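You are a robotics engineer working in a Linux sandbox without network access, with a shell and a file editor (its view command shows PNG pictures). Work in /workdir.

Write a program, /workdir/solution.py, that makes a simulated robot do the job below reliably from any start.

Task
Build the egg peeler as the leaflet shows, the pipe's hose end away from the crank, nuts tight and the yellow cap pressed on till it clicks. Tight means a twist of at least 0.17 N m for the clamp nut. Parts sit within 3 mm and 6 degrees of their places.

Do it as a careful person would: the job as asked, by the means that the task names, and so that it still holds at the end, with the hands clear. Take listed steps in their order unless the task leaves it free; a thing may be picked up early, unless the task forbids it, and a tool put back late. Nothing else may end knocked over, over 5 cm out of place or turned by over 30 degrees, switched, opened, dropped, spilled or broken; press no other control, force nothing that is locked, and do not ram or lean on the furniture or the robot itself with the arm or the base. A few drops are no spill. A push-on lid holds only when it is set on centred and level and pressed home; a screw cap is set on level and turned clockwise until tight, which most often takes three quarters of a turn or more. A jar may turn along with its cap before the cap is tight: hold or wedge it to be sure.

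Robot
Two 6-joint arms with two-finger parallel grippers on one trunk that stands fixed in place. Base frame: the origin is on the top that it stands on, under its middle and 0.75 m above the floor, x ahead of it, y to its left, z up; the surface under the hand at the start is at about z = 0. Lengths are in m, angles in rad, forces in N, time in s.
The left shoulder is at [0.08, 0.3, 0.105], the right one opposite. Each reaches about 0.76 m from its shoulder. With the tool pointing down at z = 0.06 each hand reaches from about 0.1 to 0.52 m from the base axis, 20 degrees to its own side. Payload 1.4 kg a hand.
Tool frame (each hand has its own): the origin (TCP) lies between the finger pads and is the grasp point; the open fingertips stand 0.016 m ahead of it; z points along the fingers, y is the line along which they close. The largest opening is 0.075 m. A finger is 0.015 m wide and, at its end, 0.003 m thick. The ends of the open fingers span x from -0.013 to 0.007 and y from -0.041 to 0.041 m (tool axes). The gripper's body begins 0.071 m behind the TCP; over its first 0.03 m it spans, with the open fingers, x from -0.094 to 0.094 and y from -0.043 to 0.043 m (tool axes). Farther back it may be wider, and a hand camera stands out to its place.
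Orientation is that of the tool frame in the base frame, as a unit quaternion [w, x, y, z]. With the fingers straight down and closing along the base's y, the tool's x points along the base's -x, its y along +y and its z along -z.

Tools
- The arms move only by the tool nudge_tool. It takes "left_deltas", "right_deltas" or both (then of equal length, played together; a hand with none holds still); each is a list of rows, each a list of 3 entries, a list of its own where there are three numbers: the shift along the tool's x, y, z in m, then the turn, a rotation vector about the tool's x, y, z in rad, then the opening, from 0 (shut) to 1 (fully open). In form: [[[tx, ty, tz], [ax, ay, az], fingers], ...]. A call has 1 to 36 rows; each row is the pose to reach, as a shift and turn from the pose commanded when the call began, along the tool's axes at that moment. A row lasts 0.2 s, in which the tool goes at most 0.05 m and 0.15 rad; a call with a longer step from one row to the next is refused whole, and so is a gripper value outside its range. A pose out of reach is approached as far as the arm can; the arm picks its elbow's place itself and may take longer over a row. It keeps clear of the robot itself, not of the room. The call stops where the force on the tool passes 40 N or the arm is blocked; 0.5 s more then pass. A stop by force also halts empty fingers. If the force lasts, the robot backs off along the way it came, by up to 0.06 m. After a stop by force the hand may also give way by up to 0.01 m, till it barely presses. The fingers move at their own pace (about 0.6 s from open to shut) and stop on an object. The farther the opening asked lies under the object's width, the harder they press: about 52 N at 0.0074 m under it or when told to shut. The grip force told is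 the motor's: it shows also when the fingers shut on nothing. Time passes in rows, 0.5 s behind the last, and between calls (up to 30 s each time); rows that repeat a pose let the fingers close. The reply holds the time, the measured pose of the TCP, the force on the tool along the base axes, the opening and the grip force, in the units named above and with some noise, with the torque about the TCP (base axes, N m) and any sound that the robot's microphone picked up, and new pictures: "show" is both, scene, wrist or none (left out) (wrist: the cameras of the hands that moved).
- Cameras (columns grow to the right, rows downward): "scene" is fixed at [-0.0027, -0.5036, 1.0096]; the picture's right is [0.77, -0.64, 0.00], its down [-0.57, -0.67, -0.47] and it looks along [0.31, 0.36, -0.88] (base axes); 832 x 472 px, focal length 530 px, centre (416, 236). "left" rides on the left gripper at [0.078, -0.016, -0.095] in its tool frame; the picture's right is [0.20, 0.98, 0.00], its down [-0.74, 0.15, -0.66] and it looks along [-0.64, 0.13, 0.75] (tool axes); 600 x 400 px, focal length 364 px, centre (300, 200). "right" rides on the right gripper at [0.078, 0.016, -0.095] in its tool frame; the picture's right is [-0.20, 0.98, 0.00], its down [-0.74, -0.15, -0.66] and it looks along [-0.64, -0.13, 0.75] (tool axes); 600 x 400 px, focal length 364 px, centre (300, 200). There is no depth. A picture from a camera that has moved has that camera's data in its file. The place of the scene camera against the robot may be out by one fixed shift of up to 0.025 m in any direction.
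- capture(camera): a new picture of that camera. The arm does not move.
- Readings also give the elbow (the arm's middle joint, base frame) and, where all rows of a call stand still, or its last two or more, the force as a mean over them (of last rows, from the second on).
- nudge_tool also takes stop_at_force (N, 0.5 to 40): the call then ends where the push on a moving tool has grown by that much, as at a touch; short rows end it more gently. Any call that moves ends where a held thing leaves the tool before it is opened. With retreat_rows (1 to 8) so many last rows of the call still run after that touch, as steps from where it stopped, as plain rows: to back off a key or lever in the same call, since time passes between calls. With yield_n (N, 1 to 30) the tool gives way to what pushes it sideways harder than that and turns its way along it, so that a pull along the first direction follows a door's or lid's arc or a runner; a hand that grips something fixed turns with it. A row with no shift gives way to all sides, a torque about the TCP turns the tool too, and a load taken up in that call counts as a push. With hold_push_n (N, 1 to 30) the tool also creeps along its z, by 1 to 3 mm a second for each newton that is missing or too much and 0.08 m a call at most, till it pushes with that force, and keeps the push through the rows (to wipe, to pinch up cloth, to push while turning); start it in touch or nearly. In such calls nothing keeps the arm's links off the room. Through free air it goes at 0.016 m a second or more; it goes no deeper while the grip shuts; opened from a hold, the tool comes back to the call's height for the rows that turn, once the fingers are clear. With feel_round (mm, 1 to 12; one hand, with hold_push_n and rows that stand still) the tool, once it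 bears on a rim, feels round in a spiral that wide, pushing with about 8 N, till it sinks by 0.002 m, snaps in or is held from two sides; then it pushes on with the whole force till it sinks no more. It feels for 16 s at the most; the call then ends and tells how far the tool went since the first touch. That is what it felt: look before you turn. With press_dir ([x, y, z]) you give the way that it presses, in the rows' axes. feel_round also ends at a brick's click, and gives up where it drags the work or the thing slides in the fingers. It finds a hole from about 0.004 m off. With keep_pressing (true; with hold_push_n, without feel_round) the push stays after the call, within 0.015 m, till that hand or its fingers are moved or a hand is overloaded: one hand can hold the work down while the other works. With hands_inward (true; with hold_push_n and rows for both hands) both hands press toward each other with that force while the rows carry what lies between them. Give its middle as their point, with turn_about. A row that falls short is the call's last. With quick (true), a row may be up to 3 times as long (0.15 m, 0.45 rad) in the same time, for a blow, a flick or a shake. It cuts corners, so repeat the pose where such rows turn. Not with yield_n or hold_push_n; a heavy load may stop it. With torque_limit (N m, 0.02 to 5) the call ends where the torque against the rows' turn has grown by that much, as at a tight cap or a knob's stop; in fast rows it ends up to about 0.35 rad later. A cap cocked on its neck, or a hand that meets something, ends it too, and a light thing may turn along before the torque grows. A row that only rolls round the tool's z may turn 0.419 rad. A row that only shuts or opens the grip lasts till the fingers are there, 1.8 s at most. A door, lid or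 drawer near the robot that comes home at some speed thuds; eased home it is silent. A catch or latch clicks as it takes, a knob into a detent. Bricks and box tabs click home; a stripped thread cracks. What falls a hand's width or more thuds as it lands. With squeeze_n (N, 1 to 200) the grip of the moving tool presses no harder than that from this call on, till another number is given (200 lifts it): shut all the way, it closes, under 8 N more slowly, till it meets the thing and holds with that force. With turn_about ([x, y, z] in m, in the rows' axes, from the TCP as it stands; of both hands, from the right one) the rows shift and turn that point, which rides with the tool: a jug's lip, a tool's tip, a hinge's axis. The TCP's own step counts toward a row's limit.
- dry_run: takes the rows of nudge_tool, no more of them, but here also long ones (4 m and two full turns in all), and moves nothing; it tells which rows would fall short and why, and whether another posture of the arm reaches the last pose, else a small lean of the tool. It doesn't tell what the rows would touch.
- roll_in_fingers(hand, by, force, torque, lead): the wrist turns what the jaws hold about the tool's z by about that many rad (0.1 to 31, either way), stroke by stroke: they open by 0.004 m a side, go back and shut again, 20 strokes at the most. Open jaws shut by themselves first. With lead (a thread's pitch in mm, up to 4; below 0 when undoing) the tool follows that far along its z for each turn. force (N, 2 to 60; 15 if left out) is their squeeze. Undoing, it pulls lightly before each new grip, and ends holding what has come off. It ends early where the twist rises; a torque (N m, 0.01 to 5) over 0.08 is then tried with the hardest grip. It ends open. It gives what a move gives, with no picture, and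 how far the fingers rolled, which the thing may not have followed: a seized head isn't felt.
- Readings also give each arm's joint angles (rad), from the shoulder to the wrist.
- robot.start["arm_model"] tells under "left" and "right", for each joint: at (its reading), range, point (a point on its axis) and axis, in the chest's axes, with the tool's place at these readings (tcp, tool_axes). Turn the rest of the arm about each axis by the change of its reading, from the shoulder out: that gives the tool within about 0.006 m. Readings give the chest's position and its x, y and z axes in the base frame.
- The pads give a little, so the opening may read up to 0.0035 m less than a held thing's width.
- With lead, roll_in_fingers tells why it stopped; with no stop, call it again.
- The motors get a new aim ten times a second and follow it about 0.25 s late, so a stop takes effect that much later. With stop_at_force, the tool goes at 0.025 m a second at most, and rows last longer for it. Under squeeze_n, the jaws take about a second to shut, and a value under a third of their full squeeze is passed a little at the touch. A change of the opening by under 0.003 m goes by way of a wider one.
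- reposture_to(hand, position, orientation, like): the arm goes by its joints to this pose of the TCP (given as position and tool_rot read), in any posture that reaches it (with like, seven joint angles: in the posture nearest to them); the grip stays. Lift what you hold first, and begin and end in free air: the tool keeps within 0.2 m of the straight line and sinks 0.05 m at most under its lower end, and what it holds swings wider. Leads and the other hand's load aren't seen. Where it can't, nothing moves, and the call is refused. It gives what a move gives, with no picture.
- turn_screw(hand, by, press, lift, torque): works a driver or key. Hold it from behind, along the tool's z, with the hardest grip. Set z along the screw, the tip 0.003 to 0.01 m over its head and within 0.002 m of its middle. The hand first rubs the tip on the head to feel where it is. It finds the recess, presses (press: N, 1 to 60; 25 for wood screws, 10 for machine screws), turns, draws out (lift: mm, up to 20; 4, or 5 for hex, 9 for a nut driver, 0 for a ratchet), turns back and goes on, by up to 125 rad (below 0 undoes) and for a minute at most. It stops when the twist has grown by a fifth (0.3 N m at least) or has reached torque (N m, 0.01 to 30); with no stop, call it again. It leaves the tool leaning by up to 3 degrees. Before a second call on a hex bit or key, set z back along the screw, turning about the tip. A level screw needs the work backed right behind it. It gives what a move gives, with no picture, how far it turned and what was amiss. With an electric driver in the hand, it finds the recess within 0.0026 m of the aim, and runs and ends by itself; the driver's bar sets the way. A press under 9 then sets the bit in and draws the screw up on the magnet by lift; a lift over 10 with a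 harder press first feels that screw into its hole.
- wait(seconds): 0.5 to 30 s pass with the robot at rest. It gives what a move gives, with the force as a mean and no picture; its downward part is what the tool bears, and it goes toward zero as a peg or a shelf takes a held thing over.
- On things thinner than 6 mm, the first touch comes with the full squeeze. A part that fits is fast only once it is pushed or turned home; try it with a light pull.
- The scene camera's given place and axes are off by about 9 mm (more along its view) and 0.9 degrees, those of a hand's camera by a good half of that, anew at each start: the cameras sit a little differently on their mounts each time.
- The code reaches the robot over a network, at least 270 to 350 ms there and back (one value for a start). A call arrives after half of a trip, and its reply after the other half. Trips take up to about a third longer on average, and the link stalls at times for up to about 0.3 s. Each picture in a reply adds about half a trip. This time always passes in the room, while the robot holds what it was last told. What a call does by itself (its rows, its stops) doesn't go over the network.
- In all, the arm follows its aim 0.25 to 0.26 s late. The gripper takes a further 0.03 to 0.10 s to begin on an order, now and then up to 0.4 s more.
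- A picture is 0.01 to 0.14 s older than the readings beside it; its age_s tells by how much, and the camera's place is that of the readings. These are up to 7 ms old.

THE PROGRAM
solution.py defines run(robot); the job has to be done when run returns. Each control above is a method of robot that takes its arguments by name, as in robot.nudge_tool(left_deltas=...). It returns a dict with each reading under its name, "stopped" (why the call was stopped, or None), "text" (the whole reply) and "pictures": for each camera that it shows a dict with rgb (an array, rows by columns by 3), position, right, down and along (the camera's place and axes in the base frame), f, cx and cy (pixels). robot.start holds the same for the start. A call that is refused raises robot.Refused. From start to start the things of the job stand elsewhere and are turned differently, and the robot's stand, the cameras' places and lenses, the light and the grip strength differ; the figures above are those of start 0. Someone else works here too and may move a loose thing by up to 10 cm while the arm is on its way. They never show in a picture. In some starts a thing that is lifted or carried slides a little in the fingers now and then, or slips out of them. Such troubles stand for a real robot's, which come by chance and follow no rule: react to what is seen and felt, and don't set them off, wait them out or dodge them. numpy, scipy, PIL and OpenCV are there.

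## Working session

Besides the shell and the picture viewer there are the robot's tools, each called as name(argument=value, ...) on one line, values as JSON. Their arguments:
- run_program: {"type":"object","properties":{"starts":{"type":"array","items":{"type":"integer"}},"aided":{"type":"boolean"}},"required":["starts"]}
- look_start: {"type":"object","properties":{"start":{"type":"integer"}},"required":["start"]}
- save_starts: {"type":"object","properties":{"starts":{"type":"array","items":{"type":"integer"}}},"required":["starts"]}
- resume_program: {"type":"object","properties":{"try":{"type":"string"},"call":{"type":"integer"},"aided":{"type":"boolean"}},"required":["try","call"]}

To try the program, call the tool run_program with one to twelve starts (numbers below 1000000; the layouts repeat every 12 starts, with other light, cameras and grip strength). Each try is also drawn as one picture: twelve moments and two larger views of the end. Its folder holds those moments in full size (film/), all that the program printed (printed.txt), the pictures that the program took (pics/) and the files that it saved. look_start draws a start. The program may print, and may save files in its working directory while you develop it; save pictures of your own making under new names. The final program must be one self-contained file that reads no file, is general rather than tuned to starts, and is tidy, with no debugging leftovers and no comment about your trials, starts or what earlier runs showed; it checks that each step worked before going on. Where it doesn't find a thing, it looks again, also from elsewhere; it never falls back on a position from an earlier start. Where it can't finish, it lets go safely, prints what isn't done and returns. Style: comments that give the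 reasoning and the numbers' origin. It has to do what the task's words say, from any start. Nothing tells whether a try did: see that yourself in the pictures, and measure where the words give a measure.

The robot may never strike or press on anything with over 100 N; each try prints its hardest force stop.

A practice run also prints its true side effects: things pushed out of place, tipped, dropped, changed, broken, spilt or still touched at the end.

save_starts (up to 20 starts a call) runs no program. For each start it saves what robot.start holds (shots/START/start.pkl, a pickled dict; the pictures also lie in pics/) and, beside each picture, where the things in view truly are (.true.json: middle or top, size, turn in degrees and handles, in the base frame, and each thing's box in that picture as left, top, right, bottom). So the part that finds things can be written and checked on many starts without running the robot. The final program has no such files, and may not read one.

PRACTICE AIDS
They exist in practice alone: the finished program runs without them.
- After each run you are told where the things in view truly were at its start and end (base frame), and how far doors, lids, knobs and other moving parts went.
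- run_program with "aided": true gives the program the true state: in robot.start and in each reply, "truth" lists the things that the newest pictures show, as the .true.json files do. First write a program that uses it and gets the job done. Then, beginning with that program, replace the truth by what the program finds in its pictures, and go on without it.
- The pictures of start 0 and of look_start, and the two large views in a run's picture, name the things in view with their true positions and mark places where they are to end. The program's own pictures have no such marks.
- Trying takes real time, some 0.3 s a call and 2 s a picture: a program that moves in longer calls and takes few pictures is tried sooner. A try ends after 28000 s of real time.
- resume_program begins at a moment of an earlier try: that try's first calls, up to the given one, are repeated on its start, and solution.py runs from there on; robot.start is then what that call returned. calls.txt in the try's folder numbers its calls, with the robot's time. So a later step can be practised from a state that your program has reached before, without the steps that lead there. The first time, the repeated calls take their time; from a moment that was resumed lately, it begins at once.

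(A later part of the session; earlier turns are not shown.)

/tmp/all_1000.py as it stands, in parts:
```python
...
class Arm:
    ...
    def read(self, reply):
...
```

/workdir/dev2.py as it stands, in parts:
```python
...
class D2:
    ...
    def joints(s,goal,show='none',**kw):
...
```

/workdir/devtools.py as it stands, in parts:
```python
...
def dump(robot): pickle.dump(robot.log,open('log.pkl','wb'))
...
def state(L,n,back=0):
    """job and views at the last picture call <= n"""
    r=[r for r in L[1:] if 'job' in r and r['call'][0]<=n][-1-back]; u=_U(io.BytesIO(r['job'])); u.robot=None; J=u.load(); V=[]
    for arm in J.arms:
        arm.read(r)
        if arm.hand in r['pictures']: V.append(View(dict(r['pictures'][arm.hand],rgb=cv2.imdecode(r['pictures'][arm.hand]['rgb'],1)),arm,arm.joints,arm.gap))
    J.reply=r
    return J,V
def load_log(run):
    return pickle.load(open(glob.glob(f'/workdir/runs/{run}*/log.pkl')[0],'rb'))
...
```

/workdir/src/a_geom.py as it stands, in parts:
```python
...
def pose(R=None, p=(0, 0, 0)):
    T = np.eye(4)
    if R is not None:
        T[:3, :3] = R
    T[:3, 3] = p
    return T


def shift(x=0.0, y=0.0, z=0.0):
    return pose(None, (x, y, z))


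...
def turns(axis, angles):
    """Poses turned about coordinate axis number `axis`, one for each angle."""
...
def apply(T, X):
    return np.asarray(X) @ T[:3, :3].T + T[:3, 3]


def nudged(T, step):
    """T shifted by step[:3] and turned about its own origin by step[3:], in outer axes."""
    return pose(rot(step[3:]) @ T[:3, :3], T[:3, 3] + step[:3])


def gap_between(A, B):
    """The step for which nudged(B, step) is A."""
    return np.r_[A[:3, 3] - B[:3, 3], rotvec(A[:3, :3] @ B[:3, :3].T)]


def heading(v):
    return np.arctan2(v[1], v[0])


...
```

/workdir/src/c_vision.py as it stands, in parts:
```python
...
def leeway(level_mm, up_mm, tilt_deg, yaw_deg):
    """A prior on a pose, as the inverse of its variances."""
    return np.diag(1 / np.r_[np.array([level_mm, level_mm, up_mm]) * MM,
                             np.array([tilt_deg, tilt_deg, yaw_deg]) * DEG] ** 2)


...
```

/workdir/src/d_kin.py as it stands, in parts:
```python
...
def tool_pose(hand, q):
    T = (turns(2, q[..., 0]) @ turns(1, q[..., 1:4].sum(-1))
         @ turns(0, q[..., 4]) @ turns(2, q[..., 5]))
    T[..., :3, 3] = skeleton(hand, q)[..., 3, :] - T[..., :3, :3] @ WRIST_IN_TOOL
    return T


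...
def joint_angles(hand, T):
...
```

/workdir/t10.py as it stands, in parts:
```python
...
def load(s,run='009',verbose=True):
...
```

```bash
cd /workdir && cat > t36.py <<'E'
from lib import *
from scipy.optimize import least_squares
D=pickle.load(open('cal3.pkl','rb'))
def run(s,use):
    S,Ft,m0=D[s]; St=pickle.load(open(f'shots/{s}/start.pkl','rb'))
    for h in HANDS:
        Z=[e for e in S if e[0]==h]; q=np.array([e[1] for e in Z]); seen=np.array([e[2] for e in Z]); W=np.array([np.linalg.cholesky(np.linalg.inv(e[3]+np.linalg.inv(leeway(.3,.3,.05,.05)))).T for e in Z])
        q0=Arm(h,St).joints
        def true(x,q):
            if 'B' in use: q=joint_angles(h,shift(*x[12:15]*MM)@tool_pose(h,q))
            if 'R' in use: q=joint_angles(h,pose(rot(np.r_[x[15:17],0]*DEG))@tool_pose(h,q))
            T=tool_pose(h,q+x[:6]*DEG+sag(h,q)*(1+x[20]))
            if 'T' in use: T=pose(rot(np.r_[x[15:17],0]*DEG))@T
            if 'A' in use: T=shift(*x[17:20]*MM)@T
            return T
        def errs(x):
            F=true(x,q)@nudged(m0[h],x[6:12]/U)@seen; G=nudged(Ft,np.r_[x[21:23]*MM,0,0,0,x[23]*DEG])
            return np.array([gap_between(f,G) for f in F])
        sig=np.r_[2,2,2,4,4,4,1,1,1,.3,.3,.3,30,30,30,2,2,30,30,30,1,.5,.5,.3]
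        sol=least_squares(lambda x:np.r_[np.nan_to_num((W@errs(x)[...,None]).ravel(),nan=9),x/sig],np.zeros(24),loss='soft_l1',f_scale=2); x=sol.x
        print(s,h[0],len(Z),use.ljust(4),'cost',round(sol.cost),'z',np.round(x[:6],1),'B',np.round(x[12:15]),'tilt',np.round(x[15:17],1),'A',np.round(x[17:20]),'sag %.1f'%x[20],'start',np.round(gap_between(true(x,q0),tool_pose(h,q0))[:3]*1000,1),'qmin %.2f'%q[:,2].min())
for s in D:
    for use in ('AT','B','BT','ABT'): run(s,use)
E
python t36.py | sort -s -k1,2
```

```text
10 l 14 AT   cost 38 z [ 0.4 -0.1  0.   2.3 -0.2  1.1] B [-0.  0. -0.] tilt [-0.1 -0.9] A [ 9. -3. -4.] sag -0.2 start [-3.6  0.9  0. ] qmin 1.34
10 l 14 B    cost 87 z [ 0.8 -0.   0.3  2.2 -0.3  1.3] B [ 3. -3. -1.] tilt [-0. -0.] A [-0.  0. -0.] sag -1.0 start [-6.7  3.6  0.3] qmin 1.34
10 l 14 BT   cost 41 z [ 0.4  0.   0.1  2.3 -0.2  1.1] B [ 9. -3. -4.] tilt [-0.2 -1.1] A [ 0. -0.  0.] sag -0.2 start [-4.   1.1  0.3] qmin 1.34
10 l 14 ABT  cost 36 z [ 0.4 -0.1  0.1  2.2 -0.2  1.1] B [-2.  7.  1.] tilt [-0.  -0.8] A [ 11. -10.  -6.] sag -0.3 start [-3.5  0.9 -0.1] qmin 1.34
10 r 14 AT   cost 28 z [-0.5 -0.1 -0.   0.6 -3.4 -2.9] B [-0.  0.  0.] tilt [-0.4 -0.9] A [ 7. -2. -6.] sag -0.3 start [2.2 3.  0.3] qmin 1.41
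10 r 14 B    cost 114 z [-1.7 -0.  -0.3  0.9 -3.3 -3.3] B [-1.  3. -4.] tilt [-0.  0.] A [ 0.  0. -0.] sag -0.7 start [-3.9 -0.3 -2.5] qmin 1.41
10 r 14 BT   cost 32 z [-1.3 -0.1 -0.   0.6 -3.4 -2.9] B [ 3.  1. -6.] tilt [-0.5 -0.9] A [0. 0. 0.] sag -0.3 start [-1.9  1.6  0.6] qmin 1.41
10 r 14 ABT  cost 26 z [-0.5 -0.1 -0.1  0.5 -3.4 -2.9] B [-4.  3. -8.] tilt [-0.3 -0.9] A [10. -5.  2.] sag -0.1 start [ 2.3  3.2 -0.1] qmin 1.41
4 l 14 AT   cost 45 z [-0.3 -0.1 -0.1 -2.6  0.3 -0.7] B [ 0. -0.  0.] tilt [ 0.1 -1. ] A [-5.  2. -2.] sag -0.0 start [ 2.7 -1.2  0.1] qmin 1.04
4 l 14 B    cost 97 z [-0.5 -0.5 -0.1 -2.3  0.2 -0.5] B [-5.  3.  1.] tilt [-0. -0.] A [0. 0. 0.] sag -0.4 start [ 4.4 -1.2 -0.2] qmin 1.04
4 l 14 BT   cost 45 z [-0.2 -0.1 -0.1 -2.6  0.3 -0.7] B [-5.  2. -1.] tilt [ 0.  -1.1] A [ 0.  0. -0.] sag -0.0 start [ 2.6 -1.2  0.1] qmin 1.04
4 l 14 ABT  cost 44 z [-0.3 -0.2 -0.1 -2.6  0.3 -0.7] B [ 2. -6. -4.] tilt [ 0.1 -1. ] A [-7.  8.  2.] sag -0.0 start [ 2.9 -1.3 -0.1] qmin 1.04
4 r 14 AT   cost 65 z [-0.3 -0.   0.1  4.7  1.  -2. ] B [ 0. -0. -0.] tilt [-0.2 -1.8] A [ 23.   8. -12.] sag 0.1 start [-2.1  1.9  0.8] qmin 1.34
4 r 14 B    cost 228 z [-1.3 -0.2  1.3  4.   1.5 -2.6] B [12. 13. -1.] tilt [0. 0.] A [-0.  0. -0.] sag -1.4 start [-9.1 -1.7  1.6] qmin 1.34
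4 r 14 BT   cost 77 z [-0.6  0.4  0.5  4.5  1.2 -1.9] B [22. 11. -9.] tilt [ 0.2 -2.4] A [ 0. -0.  0.] sag 0.2 start [-4.1  1.8  1.7] qmin 1.34
4 r 14 ABT  cost 62 z [-0.3 -0.1  0.1  4.7  1.1 -2. ] B [ 1. -5.  3.] tilt [-0.3 -1.8] A [ 22.  13. -15.] sag 0.1 start [-1.8  2.1  0.8] qmin 1.34
5 l 14 AT   cost 42 z [-0.1  0.6 -0.2 -0.3  1.1 -3.5] B [-0. -0. -0.] tilt [ 0.1 -1.5] A [ 2.  5. -4.] sag -0.2 start [-0.  -1.7 -0.3] qmin 1.37
5 l 14 B    cost 150 z [ 0.   0.4 -0.2 -0.1  0.9 -3.2] B [-2.  5. -0.] tilt [0. 0.] A [-0.  0. -0.] sag -1.0 start [-0.2 -0.4 -2.1] qmin 1.37
5 l 14 BT   cost 43 z [ 0.   0.6 -0.2 -0.2  1.1 -3.5] B [ 1.  4. -5.] tilt [ 0.1 -1.5] A [ 0. -0. -0.] sag -0.3 start [-0.7 -1.7 -0.3] qmin 1.37
5 l 14 ABT  cost 42 z [-0.1  0.6 -0.2 -0.3  1.1 -3.5] B [-6. -9. -4.] tilt [-0.  -1.5] A [ 8. 13.  1.] sag -0.1 start [ 0.  -1.7 -0.4] qmin 1.37
5 r 14 AT   cost 49 z [ 0.5  0.1 -0.4 -2.9  1.9  0.6] B [-0.  0.  0.] tilt [ 0.3 -1.1] A [-11.   4.  -1.] sag 0.1 start [-0.8  1.1 -2. ] qmin 1.39
5 r 14 B    cost 114 z [ 0.5 -0.3 -0.3 -2.6  2.1  0.6] B [-12.   4.  -0.] tilt [-0.  0.] A [-0.  0. -0.] sag -0.6 start [-0.1  1.3 -1.3] qmin 1.39
5 r 14 BT   cost 51 z [ 0.9  0.2 -0.4 -2.8  1.9  0.6] B [-9.  2. -2.] tilt [ 0.3 -1.2] A [-0. -0. -0.] sag 0.0 start [ 1.3  1.3 -1.5] qmin 1.39
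5 r 14 ABT  cost 48 z [ 0.4  0.2 -0.5 -2.9  1.7  0.6] B [ 0. -6. -7.] tilt [ 0.4 -1.3] A [-11.   9.   6.] sag 0.3 start [-0.8  0.9 -1.9] qmin 1.39
```

```bash
cd /workdir && cat > t34.py <<'E'
from devtools import *
L=load_log('024_start2')
J,V=state(L,99); a=J.arms[0]
for r in L[1:]:
    if 'left_joint angles' in r:
        a.read(r); Q=r['left_joint angles']; T=r['left_wrist_torque']; tp=T[0]*np.sin(Q[0])+T[1]*np.cos(Q[0])
        q=joint_angles('left',a.tool); t=a.tool; w=apply(t,WRIST_IN_TOOL)-BASE['left']; az=heading(w); R=turns(2,-az)@t; p=np.arctan2(R[0,2],R[2,2])%(2*np.pi)
        o=np.hypot(*w[:2])-SHOULDER_OUT-WRIST_LINK*np.sin(p); u=w[2]-SHOULDER_UP-WRIST_LINK*np.cos(p); d=np.hypot(o,u)
        if (tp<-0.1 or d>0.505) and r['call'][2].get('show')!='wrist': print(r['call'][0],a.joints[1:4],'dist %.1f'%(1000*(d-UPPER_ARM-FOREARM)),'pitch if straight %.3f'%(p-np.arctan2(o,u)+FOREARM_BEND),'%.3f'%q[3],round(tp,2))
E
python t34.py; sed -i "s/for use in ('AT','B','BT','ABT')/for use in ('AT','BR')/" t36.py; python t36.py | sort -s -k1,2 | cut -c1-150
```

```text
73 [0.89 0.78 1.33] dist -9.6 pitch if straight 1.668 1.470 -0.02
82 [0.94 0.55 1.4 ] dist 3.8 pitch if straight 1.627 nan -0.26
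95 [0.98 0.49 1.37] dist 7.5 pitch if straight 1.564 nan -0.33
96 [0.97 0.51 1.38] dist 6.9 pitch if straight 1.584 nan -0.22
98 [1.03 0.54 1.36] dist 6.4 pitch if straight 1.584 nan -0.23
100 [1.06 0.55 1.38] dist 6.2 pitch if straight 1.609 nan -0.33
101 [1.04 0.58 1.4 ] dist 4.7 pitch if straight 1.639 nan -0.32
102 [1.03 0.6  1.39] dist 3.8 pitch if straight 1.644 nan -0.31
103 [1.04 0.55 1.38] dist 5.8 pitch if straight 1.612 nan -0.43
104 [1.09 0.45 1.35] dist 9.2 pitch if straight 1.523 nan -0.23
105 [1.09 0.33 1.34] dist 11.0 pitch if straight 1.457 nan -0.17
114 [0.87 0.67 1.36] dist -0.2 pitch if straight 1.645 1.616 0.02
116 [1.01 0.54 1.39] dist 4.3 pitch if straight 1.616 nan -0.21
117 [1.01 0.56 1.41] dist 3.8 pitch if straight 1.640 nan -0.14
119 [1.02 0.6  1.41] dist 2.2 pitch if straight 1.658 nan -0.25
120 [1.01 0.59 1.41] dist 2.2 pitch if straight 1.664 nan -0.31
121 [0.99 0.65 1.42] dist -0.5 pitch if straight 1.701 1.657 -0.35
122 [1.   0.61 1.42] dist 1.5 pitch if straight 1.677 nan -0.33
123 [1.   0.61 1.42] dist 1.4 pitch if straight 1.677 nan -0.38
124 [0.96 0.6  1.42] dist 1.5 pitch if straight 1.670 nan -0.32
125 [0.94 0.59 1.42] dist 1.7 pitch if straight 1.664 nan -0.32
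126 [0.92 0.65 1.44] dist -1.6 pitch if straight 1.715 1.635 -0.25
128 [0.96 0.72 1.45] dist -5.1 pitch if straight 1.756 1.612 -0.16
130 [0.97 0.74 1.42] dist -5.8 pitch if straight 1.734 1.581 -0.0
131 [0.98 0.74 1.35] dist -6.0 pitch if straight 1.675 1.518 0.02
132 [0.98 0.72 1.36] dist -4.5 pitch if straight 1.663 1.529 0.04
133 [0.98 0.72 1.36] dist -4.5 pitch if straight 1.670 1.534 -0.03
139 [0.86 0.89 1.46] dist -17.4 pitch if straight 1.857 1.590 -0.2
140 [0.92 0.56 1.42] dist 2.9 pitch if straight 1.642 nan -0.28
141 [0.93 0.53 1.42] dist 3.9 pitch if straight 1.633 nan -0.36
149 [0.77 0.84 1.44] dist -11.7 pitch if straight 1.814 1.596 -0.21
150 [0.78 0.83 1.45] dist -11.1 pitch if straight 1.819 1.606 -0.22
166 [0.76 0.86 1.46] dist -14.7 pitch if straight 1.836 1.591 -0.12
179 [0.79 1.1  1.22] dist -35.2 pitch if straight 1.725 1.345 -0.13
180 [0.78 1.1  1.28] dist -36.1 pitch if straight 1.783 1.398 -0.14
182 [0.79 0.93 1.46] dist -19.8 pitch if straight 1.874 1.590 -0.2
183 [0.74 0.86 1.45] dist -13.6 pitch if straight 1.834 1.599 -0.25
184 [0.62 0.91 1.48] dist -20.4 pitch if straight 1.878 1.589 -0.17
185 [0.68 0.97 1.47] dist -24.1 pitch if straight 1.900 1.586 -0.11
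192 [0.63 1.28 1.18] dist -55.1 pitch if straight 1.774 1.296 -0.1
10 l 14 AT   cost 38 z [ 0.4 -0.1  0.   2.3 -0.2  1.1] B [-0.  0. -0.] tilt [-0.1 -0.9] A [ 9. -3. -4.] sag -0.2 start [-3.6  0.9  0. ] qmin 1.34
10 l 14 BR   cost 41 z [ 0.4 -0.   0.1  2.3 -0.2  1.1] B [ 9. -3. -4.] tilt [-0.1 -1. ] A [-0. -0. -0.] sag -0.3 start [-3.8  1.1  0.3] qmin 1.34
10 r 14 AT   cost 28 z [-0.5 -0.1 -0.   0.6 -3.4 -2.9] B [-0.  0.  0.] tilt [-0.4 -0.9] A [ 7. -2. -6.] sag -0.3 start [2.2 3.  0.3] qmin 1.41
10 r 14 BR   cost 30 z [-0.9 -0.1 -0.   0.5 -3.4 -2.9] B [ 5. -0. -6.] tilt [-0.4 -0.9] A [0. 0. 0.] sag -0.2 start [0.1 2.4 0.2] qmin 1.41
4 l 14 AT   cost 45 z [-0.3 -0.1 -0.1 -2.6  0.3 -0.7] B [ 0. -0.  0.] tilt [ 0.1 -1. ] A [-5.  2. -2.] sag -0.0 start [ 2.7 -1.2  0.1] qmin 1.04
4 l 14 BR   cost 44 z [-0.4  0.  -0.1 -2.5  0.2 -0.7] B [-4.  2. -1.] tilt [-0.  -1.1] A [ 0. -0. -0.] sag -0.0 start [ 3.2 -1.3  0.1] qmin 1.04
4 r 14 AT   cost 65 z [-0.3 -0.   0.1  4.7  1.  -2. ] B [ 0. -0. -0.] tilt [-0.2 -1.8] A [ 23.   8. -12.] sag 0.1 start [-2.1  1.9  0.8] qmin 1.34
4 r 14 BR   cost 79 z [-0.3  0.   0.5  4.5  1.1 -1.9] B [23.  8. -9.] tilt [ 0.  -2.1] A [ 0. -0.  0.] sag 0.2 start [-2.2  1.   2.2] qmin 1.34
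5 l 14 AT   cost 42 z [-0.1  0.6 -0.2 -0.3  1.1 -3.5] B [-0. -0. -0.] tilt [ 0.1 -1.5] A [ 2.  5. -4.] sag -0.2 start [-0.  -1.7 -0.3] qmin 1.37
5 l 14 BR   cost 43 z [-0.   0.6 -0.2 -0.3  1.1 -3.5] B [ 1.  4. -5.] tilt [ 0.1 -1.5] A [0. 0. 0.] sag -0.3 start [-0.4 -1.8 -0.4] qmin 1.37
5 r 14 AT   cost 49 z [ 0.5  0.1 -0.4 -2.9  1.9  0.6] B [-0.  0.  0.] tilt [ 0.3 -1.1] A [-11.   4.  -1.] sag 0.1 start [-0.8  1.1 -2. ] qmin 1.39
5 r 14 BR   cost 53 z [ 0.9  0.3 -0.5 -2.7  2.   0.7] B [-8.  2. -2.] tilt [ 0.4 -1.3] A [-0. -0.  0.] sag 0.0 start [ 1.5  1.3 -1.2] qmin 1.39
```

run_program(starts=[1,2], aided=false)

```text
start 1: the program ran to its end; ended at 386 s after 178 calls; force stops 0; side effects: none; picture: runs/025_start1/film.png
truly, at the start (base frame, m): peeler frame middle [0.33, -0.005, 0.053], turned -90.0 degrees; shell pan middle [0.162, 0.427, 0.018], turned 47.0 degrees; bearing block middle [0.171, 0.212, 0.018], turned -123.0 degrees; bearing block middle [0.449, 0.077, 0.013], turned 178.0 degrees; drive roller middle [0.353, 0.309, 0.026], turned -88.0 degrees; idle roller middle [0.408, 0.322, 0.026], turned -88.0 degrees; spray pipe middle [0.465, 0.318, 0.028], turned -88.0 degrees; bearing clamp middle [0.352, -0.307, 0.04], turned 117.0 degrees; side guard middle [0.435, -0.27, 0.031], turned -90.0 degrees; bearing clamp middle [0.09, -0.423, 0.032], turned 176.0 degrees; side guard middle [0.49, -0.27, 0.031], turned -90.0 degrees; spacer middle [0.25, -0.245, 0.021], turned 12.0 degrees; crank wheel middle [0.413, -0.432, 0.028], turned 55.0 degrees; clamp nut middle [0.09, 0.031, 0.007], turned 93.0 degrees; clamp nut middle [0.211, 0.006, 0.007], turned -21.0 degrees; spindle cap middle [0.148, -0.379, 0.008],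 turned 147.0 degrees
truly, at the end (base frame, m): peeler frame middle [0.33, -0.005, 0.053], turned -90.0 degrees; shell pan middle [0.162, 0.427, 0.018], turned 47.0 degrees; bearing block middle [0.171, 0.212, 0.018], turned -123.0 degrees; bearing block middle [0.449, 0.077, 0.013], turned 178.0 degrees; drive roller middle [0.353, 0.309, 0.026], turned -88.0 degrees; idle roller middle [0.408, 0.322, 0.026], turned -88.0 degrees; spray pipe middle [0.465, 0.318, 0.028], turned -88.0 degrees; side guard middle [0.435, -0.27, 0.031], turned -90.0 degrees; bearing clamp middle [0.09, -0.423, 0.032], turned 176.0 degrees; side guard middle [0.49, -0.27, 0.031], turned -90.0 degrees; spacer middle [0.25, -0.245, 0.021], turned 12.0 degrees; clamp nut middle [0.442, -0.083, 0.007], turned 15.0 degrees; clamp nut middle [0.15, -0.233, 0.007], turned -126.0 degrees; clamp nut middle [0.211, 0.006, 0.007], turned -21.0 degrees; spindle cap middle [0.148, -0.379, 0.008], turned 147.0 degrees; folded yellow t-shirt middle [0.242, -0.73, 0.031], turned -89.0 degrees
done 0 calls 178 t 385.8 real 388 |

start 2: the program ran to its end; ended at 439 s after 191 calls; force stops 0; side effects: none; picture: runs/025_start2/film.png
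truly, at the start (base frame, m): peeler frame middle [0.331, 0.107, 0.053], turned -100.0 degrees; shell pan middle [0.27, 0.375, 0.022], turned 39.0 degrees; bearing block middle [0.368, 0.578, 0.013], turned 95.0 degrees; bearing block middle [0.131, 0.153, 0.013], turned 131.0 degrees; drive roller middle [0.369, 0.408, 0.026], turned -90.0 degrees; idle roller middle [0.424, 0.418, 0.026], turned -90.0 degrees; spray pipe middle [0.569, 0.449, 0.009], turned 103.0 degrees; bearing clamp middle [0.315, -0.399, 0.032], turned -61.0 degrees; side guard middle [0.435, -0.17, 0.031], turned -90.0 degrees; bearing clamp middle [0.146, -0.013, 0.032], turned 169.0 degrees; side guard middle [0.49, -0.17, 0.031], turned -90.0 degrees; crank wheel middle [0.501, -0.381, 0.024], turned 43.0 degrees; clamp nut middle [0.383, -0.149, 0.015], turned 29.0 degrees; clamp nut middle [0.21, -0.161, 0.011], turned 3.0 degrees; clamp nut middle [0.295, -0.206, 0.015], turned 171.0 degrees; clamp nut middle [0.36, -0.202, 0.015], turned 69.0 degrees
truly, at the end (base frame, m): peeler frame middle [0.331, 0.107, 0.053], turned -100.0 degrees; shell pan middle [0.27, 0.375, 0.022], turned 39.0 degrees; bearing block middle [0.368, 0.578, 0.013], turned 95.0 degrees; bearing block middle [0.131, 0.153, 0.013], turned 131.0 degrees; drive roller middle [0.369, 0.408, 0.026], turned -90.0 degrees; idle roller middle [0.424, 0.418, 0.026], turned -90.0 degrees; spray pipe middle [0.569, 0.449, 0.009], turned 103.0 degrees; bearing clamp middle [0.315, -0.399, 0.032], turned -61.0 degrees; side guard middle [0.435, -0.17, 0.031], turned -90.0 degrees; bearing clamp middle [0.146, -0.013, 0.032], turned 169.0 degrees; side guard middle [0.49, -0.17, 0.031], turned -90.0 degrees; spacer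 middle [0.34, -0.103, 0.021], turned -84.0 degrees; clamp nut middle [0.383, -0.149, 0.015], turned 29.0 degrees; clamp nut middle [0.21, -0.161, 0.011], turned 3.0 degrees; clamp nut middle [0.295, -0.206, 0.015], turned 171.0 degrees; clamp nut middle [0.36, -0.202, 0.015], turned 69.0 degrees
done 0 calls 191 t 439.1 real 443 |
```

```bash
cd /workdir && tail -3 /tmp/mem.log; cut -c1-260 runs/025_start1/notes.txt | tail -n +2; cat > t37.py <<'E'
from devtools import *
import matplotlib; 
E
python -c "import matplotlib" ; cat > t37.py <<'E'
from devtools import *
import re
def jr(r,h): a=np.array(r[h+'_joint angles']); return np.array([-a[0],a[1],a[3],a[4],np.pi/2-a[5],-a[6]])
for run in ('025_start1','025_start2'):
    L=load_log(run); N=[l.split() for l in open(f'runs/{run}/notes.txt')]
    for b,e in zip([l for l in N if l[2]=='BEGIN'],[l for l in N if l[2]=='END']):
        h=b[3]; R=[r for r in L[1:] if int(b[0])<=r['call'][0]<=int(e[0])]; a=Arm(h,L[0]); A=[];Q=[];Jr=[];M=[]
        for r in R:
            a.read(r); m,last=r['call'][2][h+'_deltas']; A.append(joint_angles(h,r['aims'][h]@pose(rot(last[1]),last[0]))); Q.append(a.joints); Jr.append(jr(r,h)); M.append(m)
        A,Q,Jr=np.array(A)/DEG,np.array(Q)/DEG,np.array(Jr)/DEG
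        print(run,h,'q',Q[0],'jr-q mean',(Jr-Q).mean(0),'sd',(Jr-Q).std(0))
        dq=np.diff(Q,axis=0); lead=(A-Q)[1:]; da=np.diff(A,axis=0); still=np.abs(da).max(1)<1e-6; print('  still dq sd',dq[still].std(0))
        for j in range(6):
            p,n=dq[:,j]>0.15,dq[:,j]<-0.15; z=np.abs(dq[:,j])<0.06
            print('  j',j,'lead+ %.2f±%.2f lead- %.2f±%.2f'%(lead[p,j].mean(),lead[p,j].std(),lead[n,j].mean(),lead[n,j].std()),'stuck lead range %.2f %.2f n %d'%(lead[z,j].min(),lead[z,j].max(),z.sum()),'slope',np.polyfit(da[:,j],dq[:,j],1))
        pickle.dump((A,Q,Jr,M),open(f'/tmp/fr_{run}_{h}.pkl','wb'))
E
python t37.py
```

```text
13:29:47 875 3109 13 15 583
13:30:17 338 3645 13 15
13:30:47 324 3660 13
27 143 BEGIN left
79 214 END left
81 226 BEGIN right
133 297 END right
139 315 SHAKE
141 319 PRESS
142 321    !  stopped in row 7 (left hand): the force on the tool changed by as much as was asked; the commanded pose now lies on the row's line, as far along as th
144 324 SHAKE
147 329 REPOSTURED 1.20 t angles: [-0.998, -0.298, 0.0, 1.599, 1.299, 1.574, 0.002]
right_elbow: [0.0279, -0.2515, 0.3571]
chest position: [0.0, 0.0001, 0.1049]
chest axes: [[1.0, 0.0, 0.0], [0.0, 1.0, 0.0], [0.0, 0.0, 1.0]]
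150 334 SHAKE
152 338 PRESS
153 340    !  stopped in row 7 (left hand): the force on the tool changed by as much as was asked; the commanded pose now lies on the row's line, as far along as th
155 343 SHAKE
158 348 REPOSTURED 1.20 t angles: [-0.998, -0.298, 0.0, 1.599, 1.299, 1.574, 0.002]
right_elbow: [0.0279, -0.2515, 0.3571]
chest position: [0.0, 0.0001, 0.1049]
chest axes: [[1.0, 0.0, 0.0], [0.0, 1.0, 0.0], [0.0, 0.0, 1.0]]
164 357 SHAKE
166 361 PRESS
167 364    !  stopped in row 9 (left hand): the force on the tool changed by as much as was asked; the commanded pose now lies on the row's line, as far along as th
169 367 SHAKE
172 372 REPOSTURED 1.20 t angles: [-0.998, -0.298, 0.0, 1.599, 1.299, 1.574, 0.002]
right_elbow: [0.0279, -0.2515, 0.3571]
chest position: [0.0, 0.0001, 0.1049]
chest axes: [[1.0, 0.0, 0.0], [0.0, 1.0, 0.0], [0.0, 0.0, 1.0]]
025_start1 left q [-46.84  22.88  72.79  72.78   2.95  27.75] jr-q mean [ 0.   -0.02  0.07 -0.06  0.01 -0.04] sd [0.05 0.04 0.05 0.04 0.03 0.04]
  still dq sd [0.02 0.02 0.02 0.03 0.01 0.02]
  j 0 lead+ 0.04±0.10 lead- -0.17±0.08 stuck lead range -0.40 0.11 n 17 slope [ 0.87 -0.  ]
  j 1 lead+ 0.07±0.18 lead- -0.33±0.06 stuck lead range -0.47 0.45 n 22 slope [0.73 0.01]
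  j 2 lead+ -0.02±0.28 lead- 0.07±0.26 stuck lead range -0.46 0.43 n 15 slope [ 0.79 -0.02]
  j 3 lead+ -0.01±0.18 lead- -0.08±0.28 stuck lead range -0.33 0.40 n 19 slope [0.81 0.01]
  j 4 lead+ 0.10±0.15 lead- -0.02±0.09 stuck lead range -0.33 0.32 n 20 slope [0.78 0.  ]
  j 5 lead+ 0.02±0.16 lead- -0.16±0.13 stuck lead range -0.25 0.16 n 19 slope [0.77 0.  ]
025_start1 right q [51.91 27.95 65.75 69.1  12.05 40.17] jr-q mean [-104.29    0.01    0.04   -0.04  -26.5   -79.79] sd [1.   0.05 0.06 0.05 1.57 1.37]
  still dq sd [0.04 0.02 0.02 0.02 0.01 0.01]
  j 0 lead+ 0.12±0.07 lead- -0.05±0.10 stuck lead range -0.17 0.18 n 16 slope [0.79 0.  ]
  j 1 lead+ 0.18±0.14 lead- -0.15±0.28 stuck lead range -0.18 0.27 n 25 slope [0.76 0.01]
  j 2 lead+ -0.23±0.25 lead- 0.01±0.24 stuck lead range -0.56 0.44 n 16 slope [ 0.84 -0.01]
  j 3 lead+ 0.02±0.20 lead- 0.00±0.27 stuck lead range -0.45 0.37 n 15 slope [0.79 0.  ]
  j 4 lead+ 0.13±0.11 lead- -0.17±0.17 stuck lead range -0.32 0.12 n 25 slope [0.77 0.  ]
  j 5 lead+ 0.15±0.10 lead- -0.09±0.14 stuck lead range -0.30 0.18 n 20 slope [ 0.84 -0.  ]
025_start2 left q [ -23.24    4.01   97.11   74.28   -1.32 -104.66] jr-q mean [-0.01  0.01  0.02 -0.02 -0.02 -0.  ] sd [0.04 0.05 0.06 0.05 0.03 0.04]
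  still dq sd [0.02 0.01 0.02 0.02 0.02 0.01]
  j 0 lead+ 0.06±0.14 lead- -0.03±0.12 stuck lead range -0.20 0.20 n 13 slope [ 0.86 -0.  ]
  j 1 lead+ 0.15±0.13 lead- -0.13±0.21 stuck lead range -0.27 0.34 n 20 slope [ 0.79 -0.  ]
  j 2 lead+ 0.01±0.22 lead- -0.10±0.15 stuck lead range -0.30 0.36 n 19 slope [ 0.79 -0.  ]
  j 3 lead+ 0.12±0.23 lead- -0.03±0.17 stuck lead range -0.29 0.34 n 18 slope [ 0.79 -0.  ]
  j 4 lead+ 0.22±0.11 lead- -0.07±0.16 stuck lead range -0.26 0.33 n 15 slope [ 0.67 -0.  ]
  j 5 lead+ 0.11±0.15 lead- 0.07±0.19 stuck lead range -0.37 0.28 n 14 slope [0.8 0. ]
025_start2 right q [56.71 42.73 44.48 62.23 -5.54 -3.21] jr-q mean [-113.52   -0.06    0.15   -0.11    9.7     7.25] sd [0.93 0.06 0.1  0.06 1.5  1.35]
  still dq sd [0.07 0.07 0.05 0.03 0.03 0.02]
  j 0 lead+ 0.14±0.12 lead- -0.05±0.12 stuck lead range -0.30 0.21 n 13 slope [ 0.8 -0. ]
  j 1 lead+ 0.06±0.29 lead- -0.32±0.36 stuck lead range -0.62 0.55 n 16 slope [ 0.58 -0.01]
  j 2 lead+ -0.21±0.58 lead- 0.42±0.61 stuck lead range -0.96 0.78 n 10 slope [1.21 0.02]
  j 3 lead+ -0.13±0.42 lead- -0.01±0.44 stuck lead range -0.51 0.67 n 12 slope [ 0.79 -0.02]
  j 4 lead+ 0.10±0.21 lead- -0.11±0.10 stuck lead range -0.37 0.35 n 23 slope [ 0.78 -0.01]
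  j 5 lead+ 0.15±0.10 lead- -0.07±0.11 stuck lead range -0.11 0.36 n 21 slope [ 0.87 -0.01]Traceback (most recent call last):
  File "<string>", line 1, in <module>
    import matplotlib
ModuleNotFoundError: No module named 'matplotlib'
```

```bash
cd /workdir; ls; wc -l src/*.py; tail -3 /tmp/mem.log
```

```text
__pycache__
cal3.pkl
crops.py
dev.py
dev2.py
devtools.py
dims.py
dims2.py
edit.py
fr.pkl
fr2.pkl
kin.py
lay.py
lib.py
mock.py
mont.py
o1.txt
o2.txt
pics
runs
shots
solution.py
src
src_old1
src_old2
start0
t1.py
t10.py
t11.py
t12.py
t13.py
t14.py
t15.py
t16.py
t17.py
t18.py
t19.py
t2.py
t20.py
t21.py
t22.py
t23.py
t24.py
t25.py
t26.py
t27.py
t28.py
t29.py
t3.py
t30.py
t31.py
t32.py
t33.py
t34.py
t35.py
t36.py
t37.py
t4.py
t5.py
t6.py
t7.py
t8.py
t9.py
v
vis0.py
   248 src/a_geom.py
   164 src/b_models.py
   349 src/c_vision.py
    66 src/d_kin.py
   146 src/e_arm.py
   224 src/f_scene.py
   148 src/g_reach.py
   176 src/h_motion.py
   249 src/i_survey.py
   260 src/j_hands.py
   234 src/k_fit.py
   117 src/l_job.py
  2381 total
13:30:17 338 3645 13 15
13:30:47 324 3660 13
13:31:17 330 3654 13
```

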